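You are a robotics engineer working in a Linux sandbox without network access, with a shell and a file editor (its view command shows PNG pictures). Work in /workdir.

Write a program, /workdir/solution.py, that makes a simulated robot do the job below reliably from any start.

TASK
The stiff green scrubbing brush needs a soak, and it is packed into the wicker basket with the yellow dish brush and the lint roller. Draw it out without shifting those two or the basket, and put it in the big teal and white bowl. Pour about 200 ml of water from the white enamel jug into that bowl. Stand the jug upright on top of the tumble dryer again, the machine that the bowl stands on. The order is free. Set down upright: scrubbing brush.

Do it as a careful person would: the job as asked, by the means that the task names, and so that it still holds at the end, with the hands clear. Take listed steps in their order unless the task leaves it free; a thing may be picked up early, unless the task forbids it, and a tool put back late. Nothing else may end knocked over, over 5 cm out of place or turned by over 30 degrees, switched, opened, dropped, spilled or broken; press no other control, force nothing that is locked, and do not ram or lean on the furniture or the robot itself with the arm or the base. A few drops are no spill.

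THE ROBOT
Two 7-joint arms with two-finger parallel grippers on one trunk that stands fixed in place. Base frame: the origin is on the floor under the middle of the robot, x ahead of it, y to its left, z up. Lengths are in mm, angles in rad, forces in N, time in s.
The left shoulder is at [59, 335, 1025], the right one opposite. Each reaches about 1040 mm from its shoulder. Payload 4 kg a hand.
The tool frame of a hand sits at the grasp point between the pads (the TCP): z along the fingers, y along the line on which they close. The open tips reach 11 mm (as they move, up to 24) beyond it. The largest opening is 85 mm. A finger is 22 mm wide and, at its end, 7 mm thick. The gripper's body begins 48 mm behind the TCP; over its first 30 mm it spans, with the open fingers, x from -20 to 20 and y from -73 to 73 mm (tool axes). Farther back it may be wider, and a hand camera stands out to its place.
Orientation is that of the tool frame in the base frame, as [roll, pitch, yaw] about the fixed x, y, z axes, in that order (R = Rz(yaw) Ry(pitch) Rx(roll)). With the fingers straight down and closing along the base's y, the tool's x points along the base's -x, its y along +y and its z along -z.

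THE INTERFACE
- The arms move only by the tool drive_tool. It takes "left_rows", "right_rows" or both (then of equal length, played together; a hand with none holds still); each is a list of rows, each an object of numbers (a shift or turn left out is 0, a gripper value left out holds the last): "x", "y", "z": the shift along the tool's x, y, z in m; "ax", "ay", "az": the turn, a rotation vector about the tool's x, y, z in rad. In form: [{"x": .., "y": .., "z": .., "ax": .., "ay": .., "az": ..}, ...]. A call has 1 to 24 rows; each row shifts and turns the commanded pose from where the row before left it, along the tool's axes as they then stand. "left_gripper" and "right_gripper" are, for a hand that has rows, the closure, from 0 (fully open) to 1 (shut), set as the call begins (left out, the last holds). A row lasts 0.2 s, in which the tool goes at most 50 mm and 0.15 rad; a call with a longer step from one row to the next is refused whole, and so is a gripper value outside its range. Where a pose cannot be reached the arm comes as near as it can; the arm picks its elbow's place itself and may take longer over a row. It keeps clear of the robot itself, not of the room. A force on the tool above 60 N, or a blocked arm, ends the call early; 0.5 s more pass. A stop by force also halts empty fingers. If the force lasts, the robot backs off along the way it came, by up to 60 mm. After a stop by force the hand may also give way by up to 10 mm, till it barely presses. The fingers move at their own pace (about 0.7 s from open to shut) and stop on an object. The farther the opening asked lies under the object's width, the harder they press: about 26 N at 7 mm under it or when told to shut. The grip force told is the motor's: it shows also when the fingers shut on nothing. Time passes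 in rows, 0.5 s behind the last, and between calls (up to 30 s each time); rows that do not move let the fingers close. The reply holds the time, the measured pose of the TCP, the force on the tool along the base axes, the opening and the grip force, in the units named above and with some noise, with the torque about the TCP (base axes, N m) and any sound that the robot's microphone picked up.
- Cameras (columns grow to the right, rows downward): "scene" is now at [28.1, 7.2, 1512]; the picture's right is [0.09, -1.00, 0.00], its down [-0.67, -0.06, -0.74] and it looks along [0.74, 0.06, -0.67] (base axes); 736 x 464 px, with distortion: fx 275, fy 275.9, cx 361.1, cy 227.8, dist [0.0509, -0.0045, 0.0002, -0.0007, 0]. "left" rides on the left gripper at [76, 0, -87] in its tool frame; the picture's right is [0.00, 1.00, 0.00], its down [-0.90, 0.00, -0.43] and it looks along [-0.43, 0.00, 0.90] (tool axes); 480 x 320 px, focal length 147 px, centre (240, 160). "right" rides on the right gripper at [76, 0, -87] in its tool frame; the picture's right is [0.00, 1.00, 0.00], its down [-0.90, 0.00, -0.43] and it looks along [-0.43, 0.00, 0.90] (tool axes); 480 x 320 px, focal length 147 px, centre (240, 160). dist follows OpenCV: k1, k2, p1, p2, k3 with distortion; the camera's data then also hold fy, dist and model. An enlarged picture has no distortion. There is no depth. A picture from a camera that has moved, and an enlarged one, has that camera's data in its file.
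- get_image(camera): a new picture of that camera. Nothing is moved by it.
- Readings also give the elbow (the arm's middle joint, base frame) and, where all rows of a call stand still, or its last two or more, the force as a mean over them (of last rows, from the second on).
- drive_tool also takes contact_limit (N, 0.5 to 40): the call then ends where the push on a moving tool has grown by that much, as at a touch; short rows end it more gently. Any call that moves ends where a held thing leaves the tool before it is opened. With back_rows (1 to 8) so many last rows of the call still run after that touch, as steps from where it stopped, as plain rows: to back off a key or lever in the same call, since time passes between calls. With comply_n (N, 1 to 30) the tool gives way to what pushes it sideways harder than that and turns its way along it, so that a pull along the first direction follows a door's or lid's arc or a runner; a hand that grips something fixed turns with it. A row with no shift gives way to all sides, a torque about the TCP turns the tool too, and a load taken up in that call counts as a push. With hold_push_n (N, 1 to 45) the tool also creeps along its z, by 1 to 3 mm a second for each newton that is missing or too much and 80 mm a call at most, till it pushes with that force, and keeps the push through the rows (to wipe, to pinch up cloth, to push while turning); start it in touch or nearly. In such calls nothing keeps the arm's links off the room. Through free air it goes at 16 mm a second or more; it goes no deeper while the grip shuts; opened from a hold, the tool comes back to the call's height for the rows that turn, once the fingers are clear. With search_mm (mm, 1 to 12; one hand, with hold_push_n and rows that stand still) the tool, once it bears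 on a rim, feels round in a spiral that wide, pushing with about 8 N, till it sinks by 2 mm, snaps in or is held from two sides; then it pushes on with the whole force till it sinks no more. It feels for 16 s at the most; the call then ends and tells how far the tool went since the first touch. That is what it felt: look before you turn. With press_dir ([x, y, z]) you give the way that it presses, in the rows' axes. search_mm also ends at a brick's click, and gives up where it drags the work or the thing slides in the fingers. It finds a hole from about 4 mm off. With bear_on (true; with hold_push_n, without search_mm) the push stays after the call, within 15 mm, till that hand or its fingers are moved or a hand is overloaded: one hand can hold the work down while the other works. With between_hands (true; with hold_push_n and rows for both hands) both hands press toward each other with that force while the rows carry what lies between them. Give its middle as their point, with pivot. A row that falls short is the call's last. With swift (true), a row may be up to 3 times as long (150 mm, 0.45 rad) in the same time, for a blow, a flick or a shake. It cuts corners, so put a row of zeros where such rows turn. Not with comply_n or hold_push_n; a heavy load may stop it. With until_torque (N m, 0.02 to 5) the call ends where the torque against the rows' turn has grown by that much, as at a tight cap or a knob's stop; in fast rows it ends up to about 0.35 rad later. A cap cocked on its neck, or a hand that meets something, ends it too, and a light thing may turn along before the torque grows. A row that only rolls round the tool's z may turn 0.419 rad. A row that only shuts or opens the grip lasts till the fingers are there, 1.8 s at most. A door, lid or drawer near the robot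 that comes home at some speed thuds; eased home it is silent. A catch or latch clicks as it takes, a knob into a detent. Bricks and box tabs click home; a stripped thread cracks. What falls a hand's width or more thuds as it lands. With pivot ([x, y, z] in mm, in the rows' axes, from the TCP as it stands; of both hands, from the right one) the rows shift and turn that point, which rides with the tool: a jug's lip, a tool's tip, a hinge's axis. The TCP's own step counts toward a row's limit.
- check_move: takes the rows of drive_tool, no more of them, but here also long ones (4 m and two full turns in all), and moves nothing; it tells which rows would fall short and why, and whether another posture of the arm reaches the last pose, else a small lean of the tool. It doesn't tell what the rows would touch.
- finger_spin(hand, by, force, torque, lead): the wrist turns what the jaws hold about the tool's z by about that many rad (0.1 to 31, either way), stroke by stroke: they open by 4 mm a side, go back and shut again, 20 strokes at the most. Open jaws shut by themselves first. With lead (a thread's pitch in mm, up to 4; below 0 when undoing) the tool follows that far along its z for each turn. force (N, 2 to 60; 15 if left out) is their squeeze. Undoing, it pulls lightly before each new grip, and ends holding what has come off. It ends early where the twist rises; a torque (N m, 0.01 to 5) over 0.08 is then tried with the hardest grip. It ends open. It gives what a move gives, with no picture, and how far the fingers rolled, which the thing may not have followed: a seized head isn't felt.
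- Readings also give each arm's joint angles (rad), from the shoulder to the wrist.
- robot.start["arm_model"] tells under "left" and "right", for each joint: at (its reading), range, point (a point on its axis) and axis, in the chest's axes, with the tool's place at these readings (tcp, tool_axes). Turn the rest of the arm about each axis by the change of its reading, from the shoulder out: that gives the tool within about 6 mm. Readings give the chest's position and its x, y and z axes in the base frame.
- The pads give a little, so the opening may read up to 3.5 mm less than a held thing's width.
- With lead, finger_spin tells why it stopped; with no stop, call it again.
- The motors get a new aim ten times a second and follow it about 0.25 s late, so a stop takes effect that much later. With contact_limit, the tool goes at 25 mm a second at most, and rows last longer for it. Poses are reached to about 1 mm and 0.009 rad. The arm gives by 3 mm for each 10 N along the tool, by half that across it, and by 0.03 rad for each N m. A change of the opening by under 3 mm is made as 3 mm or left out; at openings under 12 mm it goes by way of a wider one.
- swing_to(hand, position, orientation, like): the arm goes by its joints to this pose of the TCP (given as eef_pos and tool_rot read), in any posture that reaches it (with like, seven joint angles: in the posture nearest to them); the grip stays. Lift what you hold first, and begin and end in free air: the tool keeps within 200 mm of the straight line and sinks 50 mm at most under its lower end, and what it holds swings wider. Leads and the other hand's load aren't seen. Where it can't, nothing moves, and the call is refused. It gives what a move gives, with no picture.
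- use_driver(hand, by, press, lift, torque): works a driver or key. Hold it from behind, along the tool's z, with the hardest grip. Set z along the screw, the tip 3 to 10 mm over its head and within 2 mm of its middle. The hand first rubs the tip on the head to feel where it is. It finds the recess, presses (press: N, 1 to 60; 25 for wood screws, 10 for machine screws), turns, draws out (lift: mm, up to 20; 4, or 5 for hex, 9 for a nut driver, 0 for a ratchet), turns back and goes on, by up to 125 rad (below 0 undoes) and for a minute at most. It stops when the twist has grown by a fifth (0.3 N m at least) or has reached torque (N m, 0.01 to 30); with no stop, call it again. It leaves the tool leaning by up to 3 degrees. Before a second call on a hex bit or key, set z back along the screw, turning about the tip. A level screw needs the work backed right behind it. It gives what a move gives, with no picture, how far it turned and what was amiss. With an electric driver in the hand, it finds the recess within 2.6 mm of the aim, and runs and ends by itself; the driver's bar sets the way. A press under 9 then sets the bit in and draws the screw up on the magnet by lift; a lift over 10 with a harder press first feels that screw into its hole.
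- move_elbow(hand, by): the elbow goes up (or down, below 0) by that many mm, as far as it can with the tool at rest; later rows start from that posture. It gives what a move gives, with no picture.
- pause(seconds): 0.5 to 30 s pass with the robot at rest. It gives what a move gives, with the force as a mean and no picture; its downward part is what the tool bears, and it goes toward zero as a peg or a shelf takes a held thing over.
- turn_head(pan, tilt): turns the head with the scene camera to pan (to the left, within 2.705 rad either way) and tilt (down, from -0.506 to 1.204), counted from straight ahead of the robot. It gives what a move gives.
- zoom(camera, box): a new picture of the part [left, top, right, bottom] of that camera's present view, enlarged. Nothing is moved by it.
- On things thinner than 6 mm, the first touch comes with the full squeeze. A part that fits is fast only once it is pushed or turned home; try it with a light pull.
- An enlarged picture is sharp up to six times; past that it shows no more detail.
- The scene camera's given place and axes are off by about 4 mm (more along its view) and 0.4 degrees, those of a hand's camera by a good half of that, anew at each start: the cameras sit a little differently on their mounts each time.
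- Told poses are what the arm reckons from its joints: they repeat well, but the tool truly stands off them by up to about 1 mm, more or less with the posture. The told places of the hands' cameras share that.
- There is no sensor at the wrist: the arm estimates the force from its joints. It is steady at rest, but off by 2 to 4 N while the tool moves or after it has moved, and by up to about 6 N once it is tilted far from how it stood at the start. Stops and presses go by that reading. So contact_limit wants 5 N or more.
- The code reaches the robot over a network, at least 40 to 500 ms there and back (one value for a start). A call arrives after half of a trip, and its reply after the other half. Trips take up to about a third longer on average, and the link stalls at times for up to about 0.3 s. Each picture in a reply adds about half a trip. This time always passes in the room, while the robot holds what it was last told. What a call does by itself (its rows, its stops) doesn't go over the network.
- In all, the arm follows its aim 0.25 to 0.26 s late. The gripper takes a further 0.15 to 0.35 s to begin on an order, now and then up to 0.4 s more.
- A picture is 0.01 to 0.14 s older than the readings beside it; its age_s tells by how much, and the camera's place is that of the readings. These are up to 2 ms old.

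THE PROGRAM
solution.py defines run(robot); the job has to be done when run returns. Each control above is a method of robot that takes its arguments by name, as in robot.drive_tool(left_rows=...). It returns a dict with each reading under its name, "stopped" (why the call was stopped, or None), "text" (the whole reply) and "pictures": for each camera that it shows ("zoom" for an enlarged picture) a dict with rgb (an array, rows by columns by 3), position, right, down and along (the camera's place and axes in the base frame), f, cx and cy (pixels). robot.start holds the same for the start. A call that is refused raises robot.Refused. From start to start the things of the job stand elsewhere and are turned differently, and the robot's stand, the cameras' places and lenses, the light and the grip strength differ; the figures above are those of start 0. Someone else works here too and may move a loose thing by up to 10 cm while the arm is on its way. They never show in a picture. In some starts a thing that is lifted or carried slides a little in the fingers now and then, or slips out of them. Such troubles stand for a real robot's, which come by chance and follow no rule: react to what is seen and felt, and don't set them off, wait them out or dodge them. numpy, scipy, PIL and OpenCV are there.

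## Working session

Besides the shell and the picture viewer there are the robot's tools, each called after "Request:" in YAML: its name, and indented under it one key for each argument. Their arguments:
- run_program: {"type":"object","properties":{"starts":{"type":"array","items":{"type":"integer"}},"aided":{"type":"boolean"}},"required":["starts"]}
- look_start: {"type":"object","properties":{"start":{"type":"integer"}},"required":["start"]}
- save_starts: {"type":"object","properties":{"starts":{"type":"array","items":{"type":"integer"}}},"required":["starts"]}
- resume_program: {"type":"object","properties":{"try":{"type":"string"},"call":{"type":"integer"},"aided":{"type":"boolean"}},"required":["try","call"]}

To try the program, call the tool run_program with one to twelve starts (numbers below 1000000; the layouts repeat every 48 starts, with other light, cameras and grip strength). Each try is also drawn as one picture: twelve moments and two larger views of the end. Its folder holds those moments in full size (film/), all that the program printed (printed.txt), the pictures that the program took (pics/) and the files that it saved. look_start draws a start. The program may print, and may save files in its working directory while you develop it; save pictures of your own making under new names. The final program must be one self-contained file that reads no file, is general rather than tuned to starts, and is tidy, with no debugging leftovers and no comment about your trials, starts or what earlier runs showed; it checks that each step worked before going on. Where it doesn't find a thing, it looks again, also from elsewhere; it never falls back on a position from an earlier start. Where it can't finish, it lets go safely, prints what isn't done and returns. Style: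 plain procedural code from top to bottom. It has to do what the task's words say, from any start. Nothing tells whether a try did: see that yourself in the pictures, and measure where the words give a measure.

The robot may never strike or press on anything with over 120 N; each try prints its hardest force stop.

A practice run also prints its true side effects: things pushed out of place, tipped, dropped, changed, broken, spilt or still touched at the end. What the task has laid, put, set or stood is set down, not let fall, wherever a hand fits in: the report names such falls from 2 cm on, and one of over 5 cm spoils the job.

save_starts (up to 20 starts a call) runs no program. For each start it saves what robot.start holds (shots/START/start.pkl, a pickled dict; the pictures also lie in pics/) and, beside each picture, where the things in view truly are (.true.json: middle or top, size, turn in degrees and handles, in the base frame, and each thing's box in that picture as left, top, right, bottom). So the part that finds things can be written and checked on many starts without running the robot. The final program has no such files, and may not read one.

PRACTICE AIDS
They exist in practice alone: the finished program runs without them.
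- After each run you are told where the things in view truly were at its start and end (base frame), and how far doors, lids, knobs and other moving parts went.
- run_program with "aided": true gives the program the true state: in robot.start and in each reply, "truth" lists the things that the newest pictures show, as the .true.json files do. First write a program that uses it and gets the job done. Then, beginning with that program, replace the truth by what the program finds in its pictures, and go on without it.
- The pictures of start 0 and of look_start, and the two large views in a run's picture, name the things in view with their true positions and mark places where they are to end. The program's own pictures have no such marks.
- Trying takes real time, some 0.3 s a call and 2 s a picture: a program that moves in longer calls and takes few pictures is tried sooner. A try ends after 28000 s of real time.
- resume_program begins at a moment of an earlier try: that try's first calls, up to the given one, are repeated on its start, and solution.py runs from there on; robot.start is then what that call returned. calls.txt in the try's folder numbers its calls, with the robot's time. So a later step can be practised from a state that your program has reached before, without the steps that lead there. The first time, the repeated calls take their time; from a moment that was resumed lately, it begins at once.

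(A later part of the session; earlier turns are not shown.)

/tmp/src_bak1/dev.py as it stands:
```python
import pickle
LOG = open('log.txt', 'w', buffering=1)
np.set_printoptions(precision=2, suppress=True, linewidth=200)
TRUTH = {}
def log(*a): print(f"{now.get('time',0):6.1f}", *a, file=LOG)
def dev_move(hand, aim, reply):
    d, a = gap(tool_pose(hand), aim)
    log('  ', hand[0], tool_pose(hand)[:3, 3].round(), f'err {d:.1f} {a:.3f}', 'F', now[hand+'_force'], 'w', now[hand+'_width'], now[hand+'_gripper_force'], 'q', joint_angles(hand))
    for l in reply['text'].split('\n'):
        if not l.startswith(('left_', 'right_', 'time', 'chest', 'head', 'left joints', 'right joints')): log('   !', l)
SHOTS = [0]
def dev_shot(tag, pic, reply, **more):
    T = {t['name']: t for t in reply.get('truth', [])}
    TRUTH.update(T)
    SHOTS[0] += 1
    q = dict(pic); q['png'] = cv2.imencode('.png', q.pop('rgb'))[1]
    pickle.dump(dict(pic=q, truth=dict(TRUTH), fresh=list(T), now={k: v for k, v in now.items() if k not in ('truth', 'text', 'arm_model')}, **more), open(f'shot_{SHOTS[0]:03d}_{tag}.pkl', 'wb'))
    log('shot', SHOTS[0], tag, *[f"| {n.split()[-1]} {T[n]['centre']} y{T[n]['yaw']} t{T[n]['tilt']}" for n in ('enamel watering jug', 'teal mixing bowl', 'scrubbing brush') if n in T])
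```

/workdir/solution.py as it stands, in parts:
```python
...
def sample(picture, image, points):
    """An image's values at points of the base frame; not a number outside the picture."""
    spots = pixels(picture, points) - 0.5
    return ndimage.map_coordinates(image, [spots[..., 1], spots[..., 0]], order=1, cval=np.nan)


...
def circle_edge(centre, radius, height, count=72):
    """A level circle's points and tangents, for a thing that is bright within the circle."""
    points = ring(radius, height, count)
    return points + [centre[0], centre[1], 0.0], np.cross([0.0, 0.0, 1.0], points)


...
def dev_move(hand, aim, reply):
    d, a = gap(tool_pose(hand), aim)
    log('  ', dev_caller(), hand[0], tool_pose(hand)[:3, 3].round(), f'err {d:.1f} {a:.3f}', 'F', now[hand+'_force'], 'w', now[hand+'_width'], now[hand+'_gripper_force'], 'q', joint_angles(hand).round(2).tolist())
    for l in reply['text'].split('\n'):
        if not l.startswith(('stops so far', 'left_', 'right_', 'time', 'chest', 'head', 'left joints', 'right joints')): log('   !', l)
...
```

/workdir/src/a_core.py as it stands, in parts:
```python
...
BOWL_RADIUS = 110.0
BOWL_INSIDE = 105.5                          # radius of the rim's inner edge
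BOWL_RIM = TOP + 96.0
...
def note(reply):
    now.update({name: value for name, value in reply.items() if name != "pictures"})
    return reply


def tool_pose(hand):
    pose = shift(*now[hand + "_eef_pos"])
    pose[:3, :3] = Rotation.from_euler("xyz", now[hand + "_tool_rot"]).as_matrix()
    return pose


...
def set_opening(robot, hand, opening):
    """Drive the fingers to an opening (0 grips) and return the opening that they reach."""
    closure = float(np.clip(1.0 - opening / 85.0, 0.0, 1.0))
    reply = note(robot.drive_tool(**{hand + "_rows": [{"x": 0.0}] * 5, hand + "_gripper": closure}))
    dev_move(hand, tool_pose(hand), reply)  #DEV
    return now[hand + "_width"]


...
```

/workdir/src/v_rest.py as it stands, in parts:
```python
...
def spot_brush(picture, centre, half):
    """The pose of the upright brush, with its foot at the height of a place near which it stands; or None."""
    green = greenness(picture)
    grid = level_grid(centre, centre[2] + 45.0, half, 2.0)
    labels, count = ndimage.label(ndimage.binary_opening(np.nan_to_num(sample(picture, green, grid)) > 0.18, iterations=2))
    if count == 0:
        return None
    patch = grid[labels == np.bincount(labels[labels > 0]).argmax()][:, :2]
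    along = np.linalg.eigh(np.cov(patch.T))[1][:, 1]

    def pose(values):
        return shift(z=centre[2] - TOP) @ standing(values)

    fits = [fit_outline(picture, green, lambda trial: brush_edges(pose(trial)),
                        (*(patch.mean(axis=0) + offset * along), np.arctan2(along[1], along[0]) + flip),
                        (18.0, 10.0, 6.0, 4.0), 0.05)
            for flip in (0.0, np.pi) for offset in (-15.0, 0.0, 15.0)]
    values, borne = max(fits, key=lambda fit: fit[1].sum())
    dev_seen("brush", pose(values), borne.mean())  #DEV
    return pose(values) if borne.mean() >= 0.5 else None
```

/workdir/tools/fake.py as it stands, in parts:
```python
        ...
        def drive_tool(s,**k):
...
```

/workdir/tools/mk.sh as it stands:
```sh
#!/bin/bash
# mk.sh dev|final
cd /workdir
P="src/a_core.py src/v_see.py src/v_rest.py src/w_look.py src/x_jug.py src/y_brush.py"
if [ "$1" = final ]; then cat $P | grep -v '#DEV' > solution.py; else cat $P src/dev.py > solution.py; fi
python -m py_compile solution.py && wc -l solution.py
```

```bash
cd /workdir && cat src/y_brush.py src/dev.py
```

```text
# ---------------------------------------------------------------- moving the brush

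def brush_near(robot, centre, half):
    """The upright brush, as the left hand's camera shows it near a place; or None."""
    return spot_brush(close_up(robot, "left", around(centre, half, centre[2] + 40.0, centre[2] + 40.0)), centre, half)


def resting_place(room, point):
    """Where the brush has its foot if it stands at this point: in the bowl, in the basket or on the bare top."""
    if np.linalg.norm(point[:2] - room["bowl"]) < BOWL_INSIDE:
        return np.r_[point[:2], BRUSH_IN_BOWL]
    in_basket = off_basket(np.array([[point[0], point[1], TOP]]), room["basket"]) < 0.0
    return np.r_[point[:2], BRUSH_IN_BASKET if in_basket else TOP]


def sight_brush(robot, room):
    """The brush's pose, looked for from above the basket and the bowl, the one nearer to the hand first."""
    spots = sorted([resting_place(room, room["basket"][:3, 3]), resting_place(room, room["bowl"])],
                   key=lambda spot: np.linalg.norm(spot - tool_pose("left")[:3, 3]))
    for spot, back in [(spot, back) for back in (60.0, 0.0, 120.0) for spot in spots]:
        hover(robot, "left", overhead("left", spot, back, 1190.0))
        brush = brush_near(robot, spot, 200.0)
        if brush is not None and resting_place(room, brush[:3, 3])[2] != spot[2]:
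            brush = brush_near(robot, resting_place(room, brush[:3, 3]), 130.0)
        if brush is not None:
            return brush
    raise Trouble("no upright scrubbing brush is to be seen")


def brush_grip(brush):
    """The hand in the brush's frame, astride its handle and pointing away from the robot."""
    away = abs(wrap(heading(brush) - bearing("left", brush[:3, 3]))) < np.pi / 2
    return shift(*BRUSH_GRIP) @ pointing(0.0 if away else np.pi, 0.45)


def over_bowl(room, grip, height):
    """The hand's pose with the brush in the middle of the bowl, that far above where it comes to rest."""
    course = bearing("left", room["bowl"]) - heading(grip @ about_y(-np.pi / 2))
    return shift(*room["bowl"], BRUSH_IN_BOWL + height) @ about_z(course) @ grip


def take_brush(robot, room, brush):
    """Come down on the brush's handle in stages and grip it. Returns the hand in the brush's frame, or None."""
    grip = brush_grip(brush)
    way = [shift(z=height) @ brush @ grip for height in (90.0, 0.0, 150.0)]
    if not get_ready(robot, "left", [tool_pose("left")] + way + [over_bowl(room, grip, up) for up in (125.0, -10.0)]):
        raise Trouble("the left arm has no posture for the brush")
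    set_opening(robot, "left", 55.0)
    move(robot, "left", way[:1])
    for height in (40.0, 0.0, 0.0):
        seen = brush_near(robot, brush[:3, 3], 130.0)
        if seen is None or gap(brush, seen)[0] > 10.0 or gap(brush, seen)[1] > 0.12:
            return None
        brush = seen
        if follow(robot, "left", [shift(z=height) @ brush @ grip], 10.0, touch=8.0):
            return None
    return grip if 18.0 < set_opening(robot, "left", 0.0) < 34.0 else None


def lower_brush(robot, pose):
    """Lower the held brush toward a pose till it bears; a stop counts when a second try gets no farther."""
    for _ in range(4):
        height = tool_pose("left")[2, 3]
        if not follow(robot, "left", [pose], 3.0, touch=6.0) or height - tool_pose("left")[2, 3] < 3.0:
            return


def move_brush(robot, room, grip):
    """Lift the gripped brush straight out from between its neighbours and set it down in the bowl."""
    taken = tool_pose("left")
    try:
        move(robot, "left", [shift(z=150.0) @ taken], 15.0)
        dev_brush(robot)  #DEV
        for height in (125.0, 125.0, 75.0):
            move(robot, "left", [over_bowl(room, grip, height)], 25.0)
            check_bowl(robot, room, "left")
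        move(robot, "left", [over_bowl(room, grip, 75.0), over_bowl(room, grip, 25.0)], 15.0)
        dev_brush(robot)  #DEV
    except Trouble:
        if now["left_width"] > 10.0:
            move(robot, "left", [shift(z=150.0) @ taken, shift(z=40.0) @ taken], 15.0)
            lower_brush(robot, taken)
        raise
    lower_brush(robot, over_bowl(room, grip, -10.0))
    if now["left_width"] < 10.0:
        raise Trouble("it left the hand before it stood")


def soak_brush(robot, room):
    """Look for the brush and move it, till it has been set down in the bowl and is seen standing there."""
    set_down = False
    for _ in range(8):
        brush = sight_brush(robot, room)
        if set_down and np.linalg.norm(brush[:2, 3] - room["bowl"]) < 35.0:
            return
        set_down = False
        try:
            grip = take_brush(robot, room, brush)
            if grip is not None:
                move_brush(robot, room, grip)
                set_down = True
        except Trouble as trouble:
            print(f"Starting over with the brush: {trouble}.")
        set_opening(robot, "left", 55.0)
        here = tool_pose("left")
        move(robot, "left", [shift(z=max(1060.0 - here[2, 3], 0.0)) @ here], 20.0)
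    raise Trouble("it could not be taken and set down")


# ---------------------------------------------------------------- the job

def run(robot):
    note(robot.start)
    learn_arms(robot.start)
    try:
        for hand in SIDE:
            views[hand] = robot.start["pictures"][hand], tool_pose(hand)
            swing(robot, hand, standby(hand), postures(hand, standby(hand))[0])
            check_camera(robot, hand)
        room = survey(robot)
    except (Trouble, robot.Refused) as trouble:
        print(f"Not done: neither the pouring nor the brush, since {trouble}.")
        return

    try:
        print(f"About {pour_water(robot, room):.0f} ml are poured, and the jug stands on the dryer.")
    except (Trouble, robot.Refused) as trouble:
        print(f"Not done: the pouring, since {trouble}.")

    try:
        retire(robot, "right")
        dev_pool(robot, room)  #DEV
        soak_brush(robot, room)
        print("The scrubbing brush stands in the bowl.")
        retire(robot, "left")
    except (Trouble, robot.Refused) as trouble:
        print(f"Not done: the brush, since {trouble}.")


import pickle, sys, time
LOG = open('log.txt', 'w', buffering=1)
np.set_printoptions(precision=1, suppress=True, linewidth=200)
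TRUTH = {}
def log(*a): print(f"{now.get('time',0):6.1f}", *a, file=LOG)
def dev_caller():
    f = sys._getframe(1)
    while f.f_code.co_name.startswith(('dev_', '<')) or f.f_code.co_name in ('drive', 'follow', 'move', 'close_up', 'set_opening', 'swing'): f = f.f_back
    return f.f_code.co_name
def dev_move(hand, aim, reply):
    d, a = gap(tool_pose(hand), aim)
    log('  ', dev_caller(), hand[0], tool_pose(hand)[:3, 3].round(), f'err {d:.1f} {a:.3f}', 'F', now[hand+'_force'], 'w', now[hand+'_width'], now[hand+'_gripper_force'], 'q', joint_angles(hand).round(2).tolist())
    for l in reply['text'].split('\n'):
        if not l.startswith(('stops so far', 'left_', 'right_', 'time', 'chest', 'head', 'left joints', 'right joints')): log('   !', l)
SHOTS = [0]
def dev_shot(camera, pic, reply, **more):
    tag = dev_caller().replace('_', '') + camera[0]
    T = {t['name']: t for t in reply.get('truth', [])}
    TRUTH.update(T)
    SHOTS[0] += 1
    q = dict(pic); q['png'] = cv2.imencode('.png', q.pop('rgb'))[1]
    pickle.dump(dict(pic=q, truth=dict(TRUTH), fresh=list(T), now={k: v for k, v in now.items() if k not in ('truth', 'text', 'arm_model')}, **more), open(f'shot_{SHOTS[0]:03d}_{tag}.pkl', 'wb'))
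    log('shot', SHOTS[0], tag)
def dev_seen(kind, pose, support):
    if pose is None: return log('seen', kind, None)
    name = dict(jug='enamel watering jug', held='enamel watering jug', bowl='teal mixing bowl', brush='scrubbing brush', basket='wicker basket')[kind]
    c = place(pose, [14, 0, 75]) if kind in ('jug', 'held') else pose[:3, 3]
    t = TRUTH.get(name); more = ''
    if kind == 'held':
        g = inverse(inverse(pose) @ tool_pose('right')); n = inverse(shift(*JUG_GRIP) @ pointing(np.pi / 2 + SKEW, 1.0) @ shift(z=-8.0))
        more = f" slip {place(inverse(n) @ g, JUG_GRIP) - JUG_GRIP} {np.degrees(turn_between(n, g))}"
    log('seen', kind, c.round(), f'y{np.degrees(heading(pose)):.0f} t{np.degrees(np.arccos(min(pose[2,2],1))):.1f} sup {support:.2f}', f"TRUE {t['centre']} y{t['yaw']} t{t['tilt']}" if t else '', more)
def dev_pour(robot, room, grip):
    P = tool_pose('right') @ inverse(grip)
    log('model keeps', round(jug_content(P, place(P, JUG_BRIM)[2])))
    close_up(robot, 'scene', around(room['bowl'], 150, 870, 1020))
def dev_pool(robot, room):
    close_up(robot, 'scene', around(room['bowl'], 125, 870, 950))
def dev_brush(robot):
    close_up(robot, 'left', around(tool_pose('left')[:3, 3], 130, tool_pose('left')[2, 3] - 40, tool_pose('left')[2, 3] - 40))
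```

```bash
cd /workdir && cp solution.py /workdir/src/solution_dev_017.txt && tools/mk.sh final && grep -n "dev_\|log(\|DEV" solution.py; awk 'length>120 {print FILENAME": "FNR": "length}' solution.py; python - <<'E'
import ast,re
src=open('solution.py').read()
t=ast.parse(src)
names=[n.name for n in t.body if isinstance(n,(ast.FunctionDef,ast.ClassDef))]+[x.id for n in t.body if isinstance(n,ast.Assign) for x in n.targets]
for n in names:
    if len(re.findall(r'\b'+n+r'\b',src))<2: print('unused',n)
for f in ast.walk(t):
    if isinstance(f,ast.FunctionDef):
        st={x.id for x in ast.walk(f) if isinstance(x,ast.Name) and isinstance(x.ctx,ast.Store)}|{a.arg for a in f.args.args}
        ld={x.id for x in ast.walk(f) if isinstance(x,ast.Name) and isinstance(x.ctx,ast.Load)}
        if st-ld-{'_'}: print(f.name,st-ld)
E
```

```text
1230 solution.py
595:    red = -np.log(colours(picture)[0] + 10.0)
617:    grey = np.log(sample(picture, brightness(picture), np.dstack([x, y, np.full_like(x, TOP)])) + 0.01)
solution.py: 686: 123
set_opening {'reply'}
```

```bash
cd /workdir && python - <<'E'
p='src/a_core.py'; s=open(p).read()
s=s.replace('''    reply = note(robot.drive_tool(**{hand + "_rows": [{"x": 0.0}] * 5, hand + "_gripper": closure}))
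    dev_move(hand, tool_pose(hand), reply)  #DEV''','''    note(robot.drive_tool(**{hand + "_rows": [{"x": 0.0}] * 5, hand + "_gripper": closure}))
    dev_move(hand, tool_pose(hand), now)  #DEV''')
open(p,'w').write(s)
p='src/v_rest.py'; s=open(p).read()
s=s.replace('''    labels, count = ndimage.label(ndimage.binary_opening(np.nan_to_num(sample(picture, green, grid)) > 0.18, iterations=2))
''','''    is_green = np.nan_to_num(sample(picture, green, grid)) > 0.18
    labels, count = ndimage.label(ndimage.binary_opening(is_green, iterations=2))
''')
s=s.replace('''        inner, outer = circle_edge(values, BOWL_INSIDE, BOWL_RIM + values[2]), \\
            circle_edge(values, BOWL_RADIUS, BOWL_RIM + values[2])
''','''        inner = circle_edge(values, BOWL_INSIDE, BOWL_RIM + values[2])
        outer = circle_edge(values, BOWL_RADIUS, BOWL_RIM + values[2])
''')
open(p,'w').write(s)
E
tools/mk.sh final; awk 'length>120 {print FILENAME": "FNR": "length}' solution.py; grep -n "open(" solution.py
```

```text
1231 solution.py
```

Request:
run_program:
  starts: [20,21,22,23,24,25,26,27,28,29]

```text
start 20: the program ran to its end; ended at 248 s after 112 calls; force stops 0; side effects: none; picture: runs/018_start20/film.png
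truly, at the start (base frame, mm): scrubbing brush middle [747.0, 232.0, 900.0], turned 0.0 degrees; teal mixing bowl middle [656.0, -24.0, 898.0], turned 92.0 degrees; enamel watering jug middle [886.0, -6.0, 925.0], turned 17.0 degrees; dish brush middle [750.0, 292.0, 878.0], turned 0.0 degrees; lint roller middle [750.0, 168.0, 884.0], turned 0.0 degrees; tumble dryer power button middle [454.0, -70.0, 760.0], slid to -0.0 (shut 0.0, open 2.0); tumble dryer start button middle [454.0, -175.0, 760.0], slid to -0.0 (shut 0.0, open 2.0); tumble dryer program dial middle [446.0, 85.0, 776.0], turned to 0.0 degrees (shut 0.0, open 315.0)
truly, at the end (base frame, mm): scrubbing brush middle [656.0, -24.0, 924.0], turned -31.0 degrees; teal mixing bowl middle [656.0, -24.0, 898.0], turned 92.0 degrees; enamel watering jug middle [847.0, -27.0, 925.0], turned -75.0 degrees; tumble dryer top top [745.0, 80.0, 850.0], turned -90.0 degrees; dish brush middle [750.0, 292.0, 878.0], turned 0.0 degrees; lint roller middle [750.0, 168.0, 884.0], turned 0.0 degrees; washing machine start button middle [474.0, 465.0, 760.0], slid to -0.0 (shut 0.0, open 2.0); washing machine power button middle [474.0, 570.0, 760.0], slid to -0.0 (shut 0.0, open 2.0); chest freezer lid middle [658.0, -680.0, 822.0], turned to -0.0 degrees (shut 0.0, open 80.0); orange hand towel middle [669.0, 718.0, 853.0], its own corners [[515.0, 933.0, 853.0], [517.0, 529.0, 854.0], [810.0, 514.0, 859.0], [809.0, 917.0, 857.0]], 100% lying open; tumble dryer water tank middle [528.0, 268.0, 768.0], slid to 0.0 (shut 0.0, open 200.0); washing machine program dial middle [466.0, 725.0, 776.0], turned to 0.0 degrees (shut 0.0, open 315.0); wicker basket middle [750.0, 232.0, 915.0], turned 0.0 degrees
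truly, parts that move: tumble dryer power button slides from 0 (shut) to 2 (open) mm: -0 at the start, -0 to -0 on the way, -0 at the end; tumble dryer start button slides from 0 (shut) to 2 (open) mm: -0 at the start, -0 to -0 on the way, -0 at the end; tumble dryer program dial turns from 0 (shut) to 315 (open) degrees: 0 at the start, 0 to 0 on the way, 0 at the end; washing machine start button slides from 0 (shut) to 2 (open) mm: -0 at the start, -0 to -0 on the way, -0 at the end; washing machine power button slides from 0 (shut) to 2 (open) mm: -0 at the start, -0 to -0 on the way, -0 at the end; tumble dryer water tank slides from 0 (shut) to 200 (open) mm: 0 at the start, 0 to 0 on the way, 0 at the end; washing machine program dial turns from 0 (shut) to 315 (open) degrees: 0 at the start, 0 to 0 on the way, 0 at the end; chest freezer lid turns from 0 (shut) to 80 (open) degrees: -0 at the start, -0 to -0 on the way, -0 at the end
About 184 ml are poured, and the jug stands on the dryer.
The scrubbing brush stands in the bowl.

start 21: the program ran to its end; ended at 266 s after 105 calls; force stops 0; side effects: none; picture: runs/018_start21/film.png
truly, at the start (base frame, mm): scrubbing brush middle [687.0, 130.0, 900.0], turned 0.0 degrees; teal mixing bowl middle [553.0, -156.0, 898.0], turned -76.0 degrees; enamel watering jug middle [828.0, -175.0, 925.0], turned 41.0 degrees; tumble dryer top top [745.0, 30.0, 850.0], turned -90.0 degrees; dish brush middle [690.0, 190.0, 878.0], turned 0.0 degrees; lint roller middle [690.0, 66.0, 884.0], turned 0.0 degrees; washing machine program dial middle [466.0, 675.0, 776.0], turned to 0.0 degrees (shut 0.0, open 315.0); washing machine start button middle [474.0, 415.0, 760.0], slid to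 -0.0 (shut 0.0, open 2.0)
truly, at the end (base frame, mm): scrubbing brush middle [553.0, -156.0, 923.0], turned -46.0 degrees; teal mixing bowl middle [553.0, -156.0, 898.0], turned -76.0 degrees; enamel watering jug middle [819.0, -201.0, 925.0], turned -81.0 degrees; tumble dryer top top [745.0, 30.0, 850.0], turned -90.0 degrees; dish brush middle [690.0, 190.0, 878.0], turned 0.0 degrees; lint roller middle [690.0, 66.0, 884.0], turned 0.0 degrees; washing machine power button middle [474.0, 520.0, 760.0], slid to -0.0 (shut 0.0, open 2.0); washing machine start button middle [474.0, 415.0, 760.0], slid to -0.0 (shut 0.0, open 2.0); orange hand towel middle [669.0, 668.0, 853.0], its own corners [[515.0, 883.0, 853.0], [517.0, 479.0, 854.0], [810.0, 464.0, 859.0], [810.0, 867.0, 857.0]], 100% lying open; washing machine program dial middle [466.0, 675.0, 776.0], turned to 0.0 degrees (shut 0.0, open 315.0); chest freezer lid middle [658.0, -730.0, 822.0], turned to -0.0 degrees (shut 0.0, open 80.0); tumble dryer water tank middle [528.0, 218.0, 768.0], slid to 0.0 (shut 0.0, open 200.0); tumble dryer start button middle [454.0, -225.0, 760.0], slid to -0.0 (shut 0.0, open 2.0)
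truly, parts that move: washing machine program dial turns from 0 (shut) to 315 (open) degrees: 0 at the start, 0 to 0 on the way, 0 at the end; washing machine start button slides from 0 (shut) to 2 (open) mm: -0 at the start, -0 to -0 on the way, -0 at the end; chest freezer lid turns from 0 (shut) to 80 (open) degrees: -0 at the start, -0 to -0 on the way, -0 at the end; tumble dryer start button slides from 0 (shut) to 2 (open) mm: -0 at the start, -0 to -0 on the way, -0 at the end; washing machine power button slides from 0 (shut) to 2 (open) mm: -0 at the start, -0 to -0 on the way, -0 at the end; tumble dryer power button slides from 0 (shut) to 2 (open) mm: -0 at the start, -0 to -0 on the way, -0 at the end; tumble dryer water tank slides from 0 (shut) to 200 (open) mm: 0 at the start, 0 to 0 on the way, 0 at the end; tumble dryer program dial turns from 0 (shut) to 315 (open) degrees: 0 at the start, 0 to 0 on the way, 0 at the end
About 204 ml are poured, and the jug stands on the dryer.
The scrubbing brush stands in the bowl.

start 22: the program ran to its end; ended at 277 s after 123 calls; force stops 0; side effects: none; picture: runs/018_start22/film.png
truly, at the start (base frame, mm): scrubbing brush middle [747.0, 121.0, 900.0], turned 0.0 degrees; teal mixing bowl middle [666.0, -200.0, 898.0], turned -66.0 degrees; enamel watering jug middle [967.0, -111.0, 925.0], turned 9.0 degrees; tumble dryer top top [745.0, -20.0, 850.0], turned -90.0 degrees; dish brush middle [750.0, 181.0, 878.0], turned 0.0 degrees; lint roller middle [750.0, 57.0, 884.0], turned 0.0 degrees; washing machine program dial middle [466.0, 625.0, 776.0], turned to 0.0 degrees (shut 0.0, open 315.0)
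truly, at the end (base frame, mm): scrubbing brush middle [747.0, 121.0, 900.0], turned 0.0 degrees; teal mixing bowl middle [666.0, -200.0, 898.0], turned -66.0 degrees; enamel watering jug middle [837.0, -126.0, 925.0], turned -68.0 degrees; tumble dryer top top [745.0, -20.0, 850.0], turned -90.0 degrees; dish brush middle [750.0, 181.0, 878.0], turned 0.0 degrees; lint roller middle [750.0, 57.0, 884.0], turned 0.0 degrees; wicker basket middle [750.0, 121.0, 915.0], turned 0.0 degrees; tumble dryer cord middle [1007.0, 54.0, 1018.0]; tumble dryer water tank middle [528.0, 168.0, 768.0], slid to 0.0 (shut 0.0, open 200.0); tumble dryer plug middle [1024.0, 60.0, 1250.0], turned -90.0 degrees; clothes peg middle [886.0, 39.0, 1387.0], turned 0.0 degrees; laundry detergent pod middle [894.0, 402.0, 862.0], turned -90.0 degrees; clothes peg middle [886.0, -42.0, 1387.0], turned 0.0 degrees; tumble dryer program dial middle [446.0, -15.0, 776.0], turned to 0.0 degrees (shut 0.0, open 315.0); laundry detergent pod middle [946.0, 402.0, 862.0], turned -90.0 degrees; clothes peg middle [941.0, -2.0, 1387.0], turned 0.0 degrees
truly, parts that move: washing machine program dial turns from 0 (shut) to 315 (open) degrees: 0 at the start, 0 to 0 on the way, 0 at the end; tumble dryer start button slides from 0 (shut) to 2 (open) mm: -0 at the start, -0 to -0 on the way, -0 at the end; washing machine power button slides from 0 (shut) to 2 (open) mm: -0 at the start, -0 to -0 on the way, -0 at the end; washing machine start button slides from 0 (shut) to 2 (open) mm: -0 at the start, -0 to -0 on the way, -0 at the end; tumble dryer power button slides from 0 (shut) to 2 (open) mm: -0 at the start, -0 to -0 on the way, -0 at the end; tumble dryer water tank slides from 0 (shut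) to 200 (open) mm: 0 at the start, 0 to 0 on the way, 0 at the end; tumble dryer program dial turns from 0 (shut) to 315 (open) degrees: 0 at the start, 0 to 0 on the way, 0 at the end
About 199 ml are poured, and the jug stands on the dryer.
Starting over with the brush: the left arm has no posture for the brush.
Starting over with the brush: the left arm has no posture for the brush.
Starting over with the brush: the left arm has no posture for the brush.
Starting over with the brush: the left arm has no posture for the brush.
Starting over with the brush: the left arm has no posture for the brush.
Starting over with the brush: the left arm has no posture for the brush.
Starting over with the brush: the left arm has no posture for the brush.
Starting over with the brush: the left arm has no posture for the brush.
Not done: the brush, since it could not be taken and set down.

start 23: the program ran to its end; ended at 298 s after 130 calls; force stops 0; side effects: none; picture: runs/018_start23/film.png
truly, at the start (base frame, mm): scrubbing brush middle [747.0, 276.0, 900.0], turned 0.0 degrees; teal mixing bowl middle [652.0, -98.0, 898.0], turned 158.0 degrees; enamel watering jug middle [930.0, -30.0, 925.0], turned 42.0 degrees; tumble dryer top top [745.0, 80.0, 850.0], turned -90.0 degrees; dish brush middle [750.0, 336.0, 878.0], turned 0.0 degrees; lint roller middle [750.0, 212.0, 884.0], turned 0.0 degrees; tumble dryer start button middle [454.0, -175.0, 760.0], slid to -0.0 (shut 0.0, open 2.0); tumble dryer power button middle [454.0, -70.0, 760.0], slid to -0.0 (shut 0.0, open 2.0); washing machine power button middle [474.0, 570.0, 760.0], slid to -0.0 (shut 0.0, open 2.0); washing machine program dial middle [466.0, 725.0, 776.0], turned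 to 0.0 degrees (shut 0.0, open 315.0); washing machine start button middle [474.0, 465.0, 760.0], slid to -0.0 (shut 0.0, open 2.0)
truly, at the end (base frame, mm): scrubbing brush middle [652.0, -97.0, 923.0], turned -36.0 degrees; teal mixing bowl middle [652.0, -98.0, 898.0], turned 158.0 degrees; enamel watering jug middle [814.0, -49.0, 925.0], turned -80.0 degrees; tumble dryer top top [745.0, 80.0, 850.0], turned -90.0 degrees; dish brush middle [750.0, 336.0, 878.0], turned 0.0 degrees; lint roller middle [750.0, 212.0, 884.0], turned 0.0 degrees; washing machine start button middle [474.0, 465.0, 760.0], slid to -0.0 (shut 0.0, open 2.0); washing machine power button middle [474.0, 570.0, 760.0], slid to -0.0 (shut 0.0, open 2.0); chest freezer lid middle [658.0, -680.0, 822.0], turned to -0.0 degrees (shut 0.0, open 80.0); orange hand towel middle [669.0, 718.0, 853.0], its own corners [[515.0, 933.0, 853.0], [517.0, 529.0, 854.0], [810.0, 514.0, 859.0], [809.0, 917.0, 857.0]], 100% lying open; wicker basket middle [750.0, 276.0, 915.0], turned 0.0 degrees; tumble dryer water tank middle [528.0, 268.0, 768.0], slid to 0.0 (shut 0.0, open 200.0); washing machine program dial middle [466.0, 725.0, 776.0], turned to 0.0 degrees (shut 0.0, open 315.0)
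truly, parts that move: tumble dryer start button slides from 0 (shut) to 2 (open) mm: -0 at the start, -0 to -0 on the way, -0 at the end; tumble dryer power button slides from 0 (shut) to 2 (open) mm: -0 at the start, -0 to -0 on the way, -0 at the end; washing machine power button slides from 0 (shut) to 2 (open) mm: -0 at the start, -0 to -0 on the way, -0 at the end; washing machine program dial turns from 0 (shut) to 315 (open) degrees: 0 at the start, 0 to 0 on the way, 0 at the end; washing machine start button slides from 0 (shut) to 2 (open) mm: -0 at the start, -0 to -0 on the way, -0 at the end; tumble dryer water tank slides from 0 (shut) to 200 (open) mm: 0 at the start, 0 to 0 on the way, 0 at the end; chest freezer lid turns from 0 (shut) to 80 (open) degrees: -0 at the start, -0 to -0 on the way, -0 at the end; tumble dryer program dial turns from 0 (shut) to 315 (open) degrees: 0 at the start, 0 to 0 on the way, 0 at the end
About 198 ml are poured, and the jug stands on the dryer.
The scrubbing brush stands in the bowl.

start 24: the program ran to its end; ended at 305 s after 120 calls; force stops 0; side effects: none; picture: runs/018_start24/film.png
truly, at the start (base frame, mm): scrubbing brush middle [747.0, 166.0, 900.0], turned 0.0 degrees; teal mixing bowl middle [597.0, -187.0, 898.0], turned -104.0 degrees; enamel watering jug middle [985.0, -139.0, 925.0], turned -95.0 degrees; tumble dryer top top [745.0, -20.0, 850.0], turned -90.0 degrees; dish brush middle [750.0, 226.0, 878.0], turned 0.0 degrees; lint roller middle [750.0, 102.0, 884.0], turned 0.0 degrees; washing machine program dial middle [466.0, 625.0, 776.0], turned to 0.0 degrees (shut 0.0, open 315.0); washing machine power button middle [474.0, 470.0, 760.0], slid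 to -0.0 (shut 0.0, open 2.0); washing machine start button middle [474.0, 365.0, 760.0], slid to -0.0 (shut 0.0, open 2.0)
truly, at the end (base frame, mm): scrubbing brush middle [598.0, -188.0, 923.0], turned -44.0 degrees; teal mixing bowl middle [597.0, -187.0, 898.0], turned -104.0 degrees; enamel watering jug middle [834.0, -131.0, 925.0], turned -103.0 degrees; tumble dryer top top [745.0, -20.0, 850.0], turned -90.0 degrees; dish brush middle [750.0, 226.0, 878.0], turned 0.0 degrees; lint roller middle [750.0, 102.0, 884.0], turned 0.0 degrees; orange hand towel middle [669.0, 618.0, 853.0], its own corners [[515.0, 833.0, 853.0], [517.0, 429.0, 854.0], [810.0, 414.0, 859.0], [809.0, 817.0, 857.0]], 100% lying open; washing machine power button middle [474.0, 470.0, 760.0], slid to -0.0 (shut 0.0, open 2.0); washing machine program dial middle [466.0, 625.0, 776.0], turned to 0.0 degrees (shut 0.0, open 315.0); washing machine start button middle [474.0, 365.0, 760.0], slid to -0.0 (shut 0.0, open 2.0); tumble dryer start button middle [454.0, -275.0, 760.0], slid to -0.0 (shut 0.0, open 2.0)
truly, parts that move: washing machine program dial turns from 0 (shut) to 315 (open) degrees: 0 at the start, 0 to 0 on the way, 0 at the end; washing machine power button slides from 0 (shut) to 2 (open) mm: -0 at the start, -0 to -0 on the way, -0 at the end; washing machine start button slides from 0 (shut) to 2 (open) mm: -0 at the start, -0 to -0 on the way, -0 at the end; tumble dryer start button slides from 0 (shut) to 2 (open) mm: -0 at the start, -0 to -0 on the way, -0 at the end; tumble dryer power button slides from 0 (shut) to 2 (open) mm: -0 at the start, -0 to -0 on the way, -0 at the end; tumble dryer program dial turns from 0 (shut) to 315 (open) degrees: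 0 at the start, 0 to 0 on the way, 0 at the end; tumble dryer water tank slides from 0 (shut) to 200 (open) mm: 0 at the start, 0 to 0 on the way, 0 at the end
About 186 ml are poured, and the jug stands on the dryer.
Starting over with the brush: the left hand did not get through: stopped in row 8 (left hand): the held thing left the tool; the commanded pose is now the measured one.
The scrubbing brush stands in the bowl.

start 25: the program ran to its end; ended at 258 s after 106 calls; force stops 0; side effects: spilled 368 ml or g; something was spilt; picture: runs/018_start25/film.png
truly, at the start (base frame, mm): scrubbing brush middle [747.0, 166.0, 900.0], turned 0.0 degrees; teal mixing bowl middle [648.0, -86.0, 898.0], turned 0.0 degrees; enamel watering jug middle [836.0, -162.0, 925.0], turned 96.0 degrees; tumble dryer top top [745.0, 30.0, 850.0], turned -90.0 degrees; dish brush middle [750.0, 226.0, 878.0], turned 0.0 degrees; lint roller middle [750.0, 102.0, 884.0], turned 0.0 degrees; tumble dryer water tank middle [528.0, 218.0, 768.0], slid to 0.0 (shut 0.0, open 200.0); tumble dryer program dial middle [446.0, 35.0, 776.0], turned to 0.0 degrees (shut 0.0, open 315.0); wicker basket middle [750.0, 166.0, 915.0], turned 0.0 degrees
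truly, at the end (base frame, mm): scrubbing brush middle [647.0, -86.0, 924.0], turned -36.0 degrees; teal mixing bowl middle [646.0, -86.0, 898.0], turned 0.0 degrees; enamel watering jug middle [811.0, -202.0, 925.0], turned -109.0 degrees; tumble dryer top top [745.0, 30.0, 850.0], turned -90.0 degrees; dish brush middle [750.0, 226.0, 878.0], turned 0.0 degrees; lint roller middle [750.0, 102.0, 884.0], turned 0.0 degrees; washing machine power button middle [474.0, 520.0, 760.0], slid to -0.0 (shut 0.0, open 2.0); washing machine start button middle [474.0, 415.0, 760.0], slid to -0.0 (shut 0.0, open 2.0); orange hand towel middle [669.0, 668.0, 853.0], its own corners [[515.0, 883.0, 853.0], [517.0, 479.0, 854.0], [810.0, 464.0, 859.0], [810.0, 867.0, 857.0]], 100% lying open; washing machine program dial middle [466.0, 675.0, 776.0], turned to 0.0 degrees (shut 0.0, open 315.0); chest freezer lid middle [658.0, -730.0, 822.0], turned to -0.0 degrees (shut 0.0, open 80.0)
truly, parts that move: tumble dryer water tank slides from 0 (shut) to 200 (open) mm: 0 at the start, 0 to 0 on the way, 0 at the end; tumble dryer program dial turns from 0 (shut) to 315 (open) degrees: 0 at the start, 0 to 0 on the way, 0 at the end; washing machine start button slides from 0 (shut) to 2 (open) mm: -0 at the start, -0 to -0 on the way, -0 at the end; washing machine program dial turns from 0 (shut) to 315 (open) degrees: 0 at the start, 0 to 0 on the way, 0 at the end; chest freezer lid turns from 0 (shut) to 80 (open) degrees: -0 at the start, -0 to -0 on the way, -0 at the end; tumble dryer start button slides from 0 (shut) to 2 (open) mm: -0 at the start, -0 to -0 on the way, -0 at the end; washing machine power button slides from 0 (shut) to 2 (open) mm: -0 at the start,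 -0 to -0 on the way, -0 at the end; tumble dryer power button slides from 0 (shut) to 2 (open) mm: -0 at the start, -0 to -0 on the way, -0 at the end
About 383 ml are poured, and the jug stands on the dryer.
The scrubbing brush stands in the bowl.

start 26: the program ran to its end; ended at 186 s after 90 calls; force stops 0; side effects: none; picture: runs/018_start26/film.png
truly, at the start (base frame, mm): scrubbing brush middle [718.0, 130.0, 900.0], turned 0.0 degrees; teal mixing bowl middle [601.0, -186.0, 898.0], turned -5.0 degrees; enamel watering jug middle [836.0, -94.0, 925.0], turned -39.0 degrees; tumble dryer top top [795.0, 30.0, 850.0], turned -90.0 degrees; dish brush middle [721.0, 190.0, 878.0], turned 0.0 degrees; lint roller middle [721.0, 66.0, 884.0], turned 0.0 degrees; tumble dryer start button middle [504.0, -225.0, 760.0], slid to -0.0 (shut 0.0, open 2.0); washing machine power button middle [524.0, 520.0, 760.0], slid to -0.0 (shut 0.0, open 2.0); washing machine program dial middle [516.0, 675.0, 776.0], turned to 0.0 degrees (shut 0.0, open 315.0); tumble dryer power button middle [504.0, -120.0, 760.0], slid to -0.0 (shut 0.0, open 2.0)
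truly, at the end (base frame, mm): scrubbing brush middle [602.0, -186.0, 924.0], turned -44.0 degrees; teal mixing bowl middle [601.0, -186.0, 898.0], turned -5.0 degrees; enamel watering jug middle [827.0, -101.0, 925.0], turned -79.0 degrees; tumble dryer top top [795.0, 30.0, 850.0], turned -90.0 degrees; dish brush middle [721.0, 190.0, 878.0], turned 0.0 degrees; lint roller middle [721.0, 66.0, 884.0], turned 0.0 degrees; washing machine power button middle [524.0, 520.0, 760.0], slid to -0.0 (shut 0.0, open 2.0); washing machine start button middle [524.0, 415.0, 760.0], slid to -0.0 (shut 0.0, open 2.0); washing machine program dial middle [516.0, 675.0, 776.0], turned to 0.0 degrees (shut 0.0, open 315.0); orange hand towel middle [719.0, 668.0, 853.0], its own corners [[565.0, 883.0, 853.0], [567.0, 479.0, 854.0], [860.0, 464.0, 859.0], [860.0, 867.0, 857.0]], 100% lying open
truly, parts that move: tumble dryer start button slides from 0 (shut) to 2 (open) mm: -0 at the start, -0 to -0 on the way, -0 at the end; washing machine power button slides from 0 (shut) to 2 (open) mm: -0 at the start, -0 to -0 on the way, -0 at the end; washing machine program dial turns from 0 (shut) to 315 (open) degrees: 0 at the start, 0 to 0 on the way, 0 at the end; tumble dryer power button slides from 0 (shut) to 2 (open) mm: -0 at the start, -0 to -0 on the way, -0 at the end; washing machine start button slides from 0 (shut) to 2 (open) mm: -0 at the start, -0 to -0 on the way, -0 at the end; tumble dryer program dial turns from 0 (shut) to 315 (open) degrees: 0 at the start, 0 to 0 on the way, 0 at the end; tumble dryer water tank slides from 0 (shut) to 200 (open) mm: 0 at the start, 0 to 0 on the way, 0 at the end
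About 195 ml are poured, and the jug stands on the dryer.
The scrubbing brush stands in the bowl.

start 27: the program ran to its end; ended at 278 s after 113 calls; force stops 0; side effects: none; picture: runs/018_start27/film.png
truly, at the start (base frame, mm): scrubbing brush middle [752.0, 80.0, 900.0], turned 0.0 degrees; teal mixing bowl middle [625.0, -190.0, 898.0], turned -90.0 degrees; enamel watering jug middle [988.0, -224.0, 925.0], turned -129.0 degrees; tumble dryer top top [795.0, -20.0, 850.0], turned -90.0 degrees; dish brush middle [755.0, 140.0, 878.0], turned 0.0 degrees; lint roller middle [755.0, 16.0, 884.0], turned 0.0 degrees; tumble dryer program dial middle [496.0, -15.0, 776.0], turned to 0.0 degrees (shut 0.0, open 315.0); wicker basket middle [755.0, 80.0, 915.0], turned 0.0 degrees; tumble dryer start button middle [504.0, -275.0, 760.0], slid to -0.0 (shut 0.0, open 2.0); tumble dryer power button middle [504.0, -170.0, 760.0], slid to -0.0 (shut 0.0, open 2.0); tumble dryer water tank middle [578.0, 168.0, 768.0], slid to 0.0 (shut 0.0, open 200.0)
truly, at the end (base frame, mm): scrubbing brush middle [625.0, -189.0, 924.0], turned -42.0 degrees; teal mixing bowl middle [625.0, -190.0, 898.0], turned -90.0 degrees; enamel watering jug middle [844.0, -215.0, 925.0], turned -94.0 degrees; tumble dryer top top [795.0, -20.0, 850.0], turned -90.0 degrees; dish brush middle [755.0, 140.0, 878.0], turned 0.0 degrees; lint roller middle [755.0, 16.0, 884.0], turned 0.0 degrees; washing machine power button middle [524.0, 470.0, 760.0], slid to -0.0 (shut 0.0, open 2.0); washing machine program dial middle [516.0, 625.0, 776.0], turned to 0.0 degrees (shut 0.0, open 315.0); washing machine start button middle [524.0, 365.0, 760.0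], slid to -0.0 (shut 0.0, open 2.0); orange hand towel middle [719.0, 618.0, 853.0], its own corners [[565.0, 833.0, 853.0], [567.0, 429.0, 854.0], [860.0, 414.0, 859.0], [860.0, 817.0, 857.0]], 100% lying open; tumble dryer start button middle [504.0, -275.0, 760.0], slid to -0.0 (shut 0.0, open 2.0)
truly, parts that move: tumble dryer program dial turns from 0 (shut) to 315 (open) degrees: 0 at the start, 0 to 0 on the way, 0 at the end; tumble dryer start button slides from 0 (shut) to 2 (open) mm: -0 at the start, -0 to -0 on the way, -0 at the end; tumble dryer power button slides from 0 (shut) to 2 (open) mm: -0 at the start, -0 to -0 on the way, -0 at the end; tumble dryer water tank slides from 0 (shut) to 200 (open) mm: 0 at the start, 0 to 0 on the way, 0 at the end; washing machine power button slides from 0 (shut) to 2 (open) mm: -0 at the start, -0 to -0 on the way, -0 at the end; washing machine program dial turns from 0 (shut) to 315 (open) degrees: 0 at the start, 0 to 0 on the way, 0 at the end; washing machine start button slides from 0 (shut) to 2 (open) mm: -0 at the start, -0 to -0 on the way, -0 at the end
About 188 ml are poured, and the jug stands on the dryer.
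The scrubbing brush stands in the bowl.

start 28: the program ran to its end; ended at 241 s after 109 calls; force stops 0; side effects: none; picture: runs/018_start28/film.png
truly, at the start (base frame, mm): scrubbing brush middle [747.0, 212.0, 900.0], turned 0.0 degrees; teal mixing bowl middle [621.0, -158.0, 898.0], turned -69.0 degrees; enamel watering jug middle [848.0, -116.0, 925.0], turned -83.0 degrees; tumble dryer top top [745.0, 30.0, 850.0], turned -90.0 degrees; dish brush middle [750.0, 272.0, 878.0], turned 0.0 degrees; lint roller middle [750.0, 148.0, 884.0], turned 0.0 degrees; tumble dryer start button middle [454.0, -225.0, 760.0], slid to -0.0 (shut 0.0, open 2.0); tumble dryer power button middle [454.0, -120.0, 760.0], slid to -0.0 (shut 0.0, open 2.0); tumble dryer program dial middle [446.0, 35.0, 776.0], turned to 0.0 degrees (shut 0.0, open 315.0)
truly, at the end (base frame, mm): scrubbing brush middle [620.0, -158.0, 924.0], turned -42.0 degrees; teal mixing bowl middle [621.0, -158.0, 898.0], turned -69.0 degrees; enamel watering jug middle [848.0, -115.0, 925.0], turned -85.0 degrees; tumble dryer top top [745.0, 30.0, 850.0], turned -90.0 degrees; dish brush middle [750.0, 272.0, 878.0], turned 0.0 degrees; lint roller middle [750.0, 148.0, 884.0], turned 0.0 degrees; washing machine power button middle [474.0, 520.0, 760.0], slid to -0.0 (shut 0.0, open 2.0); washing machine start button middle [474.0, 415.0, 760.0], slid to -0.0 (shut 0.0, open 2.0); orange hand towel middle [669.0, 668.0, 853.0], its own corners [[515.0, 883.0, 853.0], [517.0, 479.0, 854.0], [810.0, 464.0, 859.0], [810.0, 867.0, 857.0]], 100% lying open; washing machine program dial middle [466.0, 675.0, 776.0], turned to 0.0 degrees (shut 0.0, open 315.0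); chest freezer lid middle [658.0, -730.0, 822.0], turned to -0.0 degrees (shut 0.0, open 80.0); tumble dryer start button middle [454.0, -225.0, 760.0], slid to -0.0 (shut 0.0, open 2.0); tumble dryer water tank middle [528.0, 218.0, 768.0], slid to 0.0 (shut 0.0, open 200.0)
truly, parts that move: tumble dryer start button slides from 0 (shut) to 2 (open) mm: -0 at the start, -0 to -0 on the way, -0 at the end; tumble dryer power button slides from 0 (shut) to 2 (open) mm: -0 at the start, -0 to -0 on the way, -0 at the end; tumble dryer program dial turns from 0 (shut) to 315 (open) degrees: 0 at the start, 0 to 0 on the way, 0 at the end; washing machine program dial turns from 0 (shut) to 315 (open) degrees: 0 at the start, 0 to 0 on the way, 0 at the end; tumble dryer water tank slides from 0 (shut) to 200 (open) mm: 0 at the start, 0 to 0 on the way, 0 at the end; washing machine power button slides from 0 (shut) to 2 (open) mm: -0 at the start, -0 to -0 on the way, -0 at the end; washing machine start button slides from 0 (shut) to 2 (open) mm: -0 at the start, -0 to -0 on the way, -0 at the end; chest freezer lid turns from 0 (shut) to 80 (open) degrees: -0 at the start, -0 to -0 on the way, -0 at the end
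About 205 ml are poured, and the jug stands on the dryer.
The scrubbing brush stands in the bowl.

start 29: the program ran to its end; ended at 262 s after 107 calls; force stops 0; side effects: none; picture: runs/018_start29/film.png
truly, at the start (base frame, mm): scrubbing brush middle [697.0, 99.0, 900.0], turned 0.0 degrees; teal mixing bowl middle [569.0, -156.0, 898.0], turned 88.0 degrees; enamel watering jug middle [906.0, -215.0, 925.0], turned -3.0 degrees; dish brush middle [700.0, 159.0, 878.0], turned 0.0 degrees; lint roller middle [700.0, 35.0, 884.0], turned 0.0 degrees; orange hand towel middle [619.0, 668.0, 853.0], its own corners [[465.0, 883.0, 853.0], [467.0, 479.0, 854.0], [760.0, 464.0, 859.0], [760.0, 867.0, 857.0]], 100% lying open; washing machine program dial middle [416.0, 675.0, 776.0], turned to 0.0 degrees (shut 0.0, open 315.0); washing machine power button middle [424.0, 520.0, 760.0], slid to -0.0 (shut 0.0, open 2.0); washing machine start button middle [424.0, 415.0, 760.0], slid to -0.0 (shut 0.0, open 2.0); tumble dryer start button middle [404.0, -225.0, 760.0], slid to -0.0 (shut 0.0, open 2.0)
truly, at the end (base frame, mm): scrubbing brush middle [569.0, -155.0, 924.0], turned -44.0 degrees; teal mixing bowl middle [569.0, -156.0, 898.0], turned 88.0 degrees; enamel watering jug middle [849.0, -224.0, 925.0], turned -89.0 degrees; dish brush middle [700.0, 159.0, 878.0], turned 0.0 degrees; lint roller middle [700.0, 35.0, 884.0], turned 0.0 degrees; orange hand towel middle [619.0, 668.0, 853.0], its own corners [[465.0, 883.0, 853.0], [467.0, 479.0, 854.0], [760.0, 464.0, 859.0], [760.0, 867.0, 857.0]], 100% lying open; washing machine power button middle [424.0, 520.0, 760.0], slid to -0.0 (shut 0.0, open 2.0);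 washing machine start button middle [424.0, 415.0, 760.0], slid to -0.0 (shut 0.0, open 2.0); washing machine program dial middle [416.0, 675.0, 776.0], turned to 0.0 degrees (shut 0.0, open 315.0); chest freezer lid middle [608.0, -730.0, 822.0], turned to -0.0 degrees (shut 0.0, open 80.0); tumble dryer water tank middle [478.0, 218.0, 768.0], slid to 0.0 (shut 0.0, open 200.0)
truly, parts that move: washing machine program dial turns from 0 (shut) to 315 (open) degrees: 0 at the start, 0 to 0 on the way, 0 at the end; washing machine power button slides from 0 (shut) to 2 (open) mm: -0 at the start, -0 to -0 on the way, -0 at the end; washing machine start button slides from 0 (shut) to 2 (open) mm: -0 at the start, -0 to -0 on the way, -0 at the end; tumble dryer start button slides from 0 (shut) to 2 (open) mm: -0 at the start, -0 to -0 on the way, -0 at the end; tumble dryer water tank slides from 0 (shut) to 200 (open) mm: 0 at the start, 0 to 0 on the way, 0 at the end; chest freezer lid turns from 0 (shut) to 80 (open) degrees: -0 at the start, -0 to -0 on the way, -0 at the end; tumble dryer power button slides from 0 (shut) to 2 (open) mm: -0 at the start, -0 to -0 on the way, -0 at the end; tumble dryer program dial turns from 0 (shut) to 315 (open) degrees: 0 at the start, 0 to 0 on the way, 0 at the end
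About 192 ml are poured, and the jug stands on the dryer.
The scrubbing brush stands in the bowl.
```

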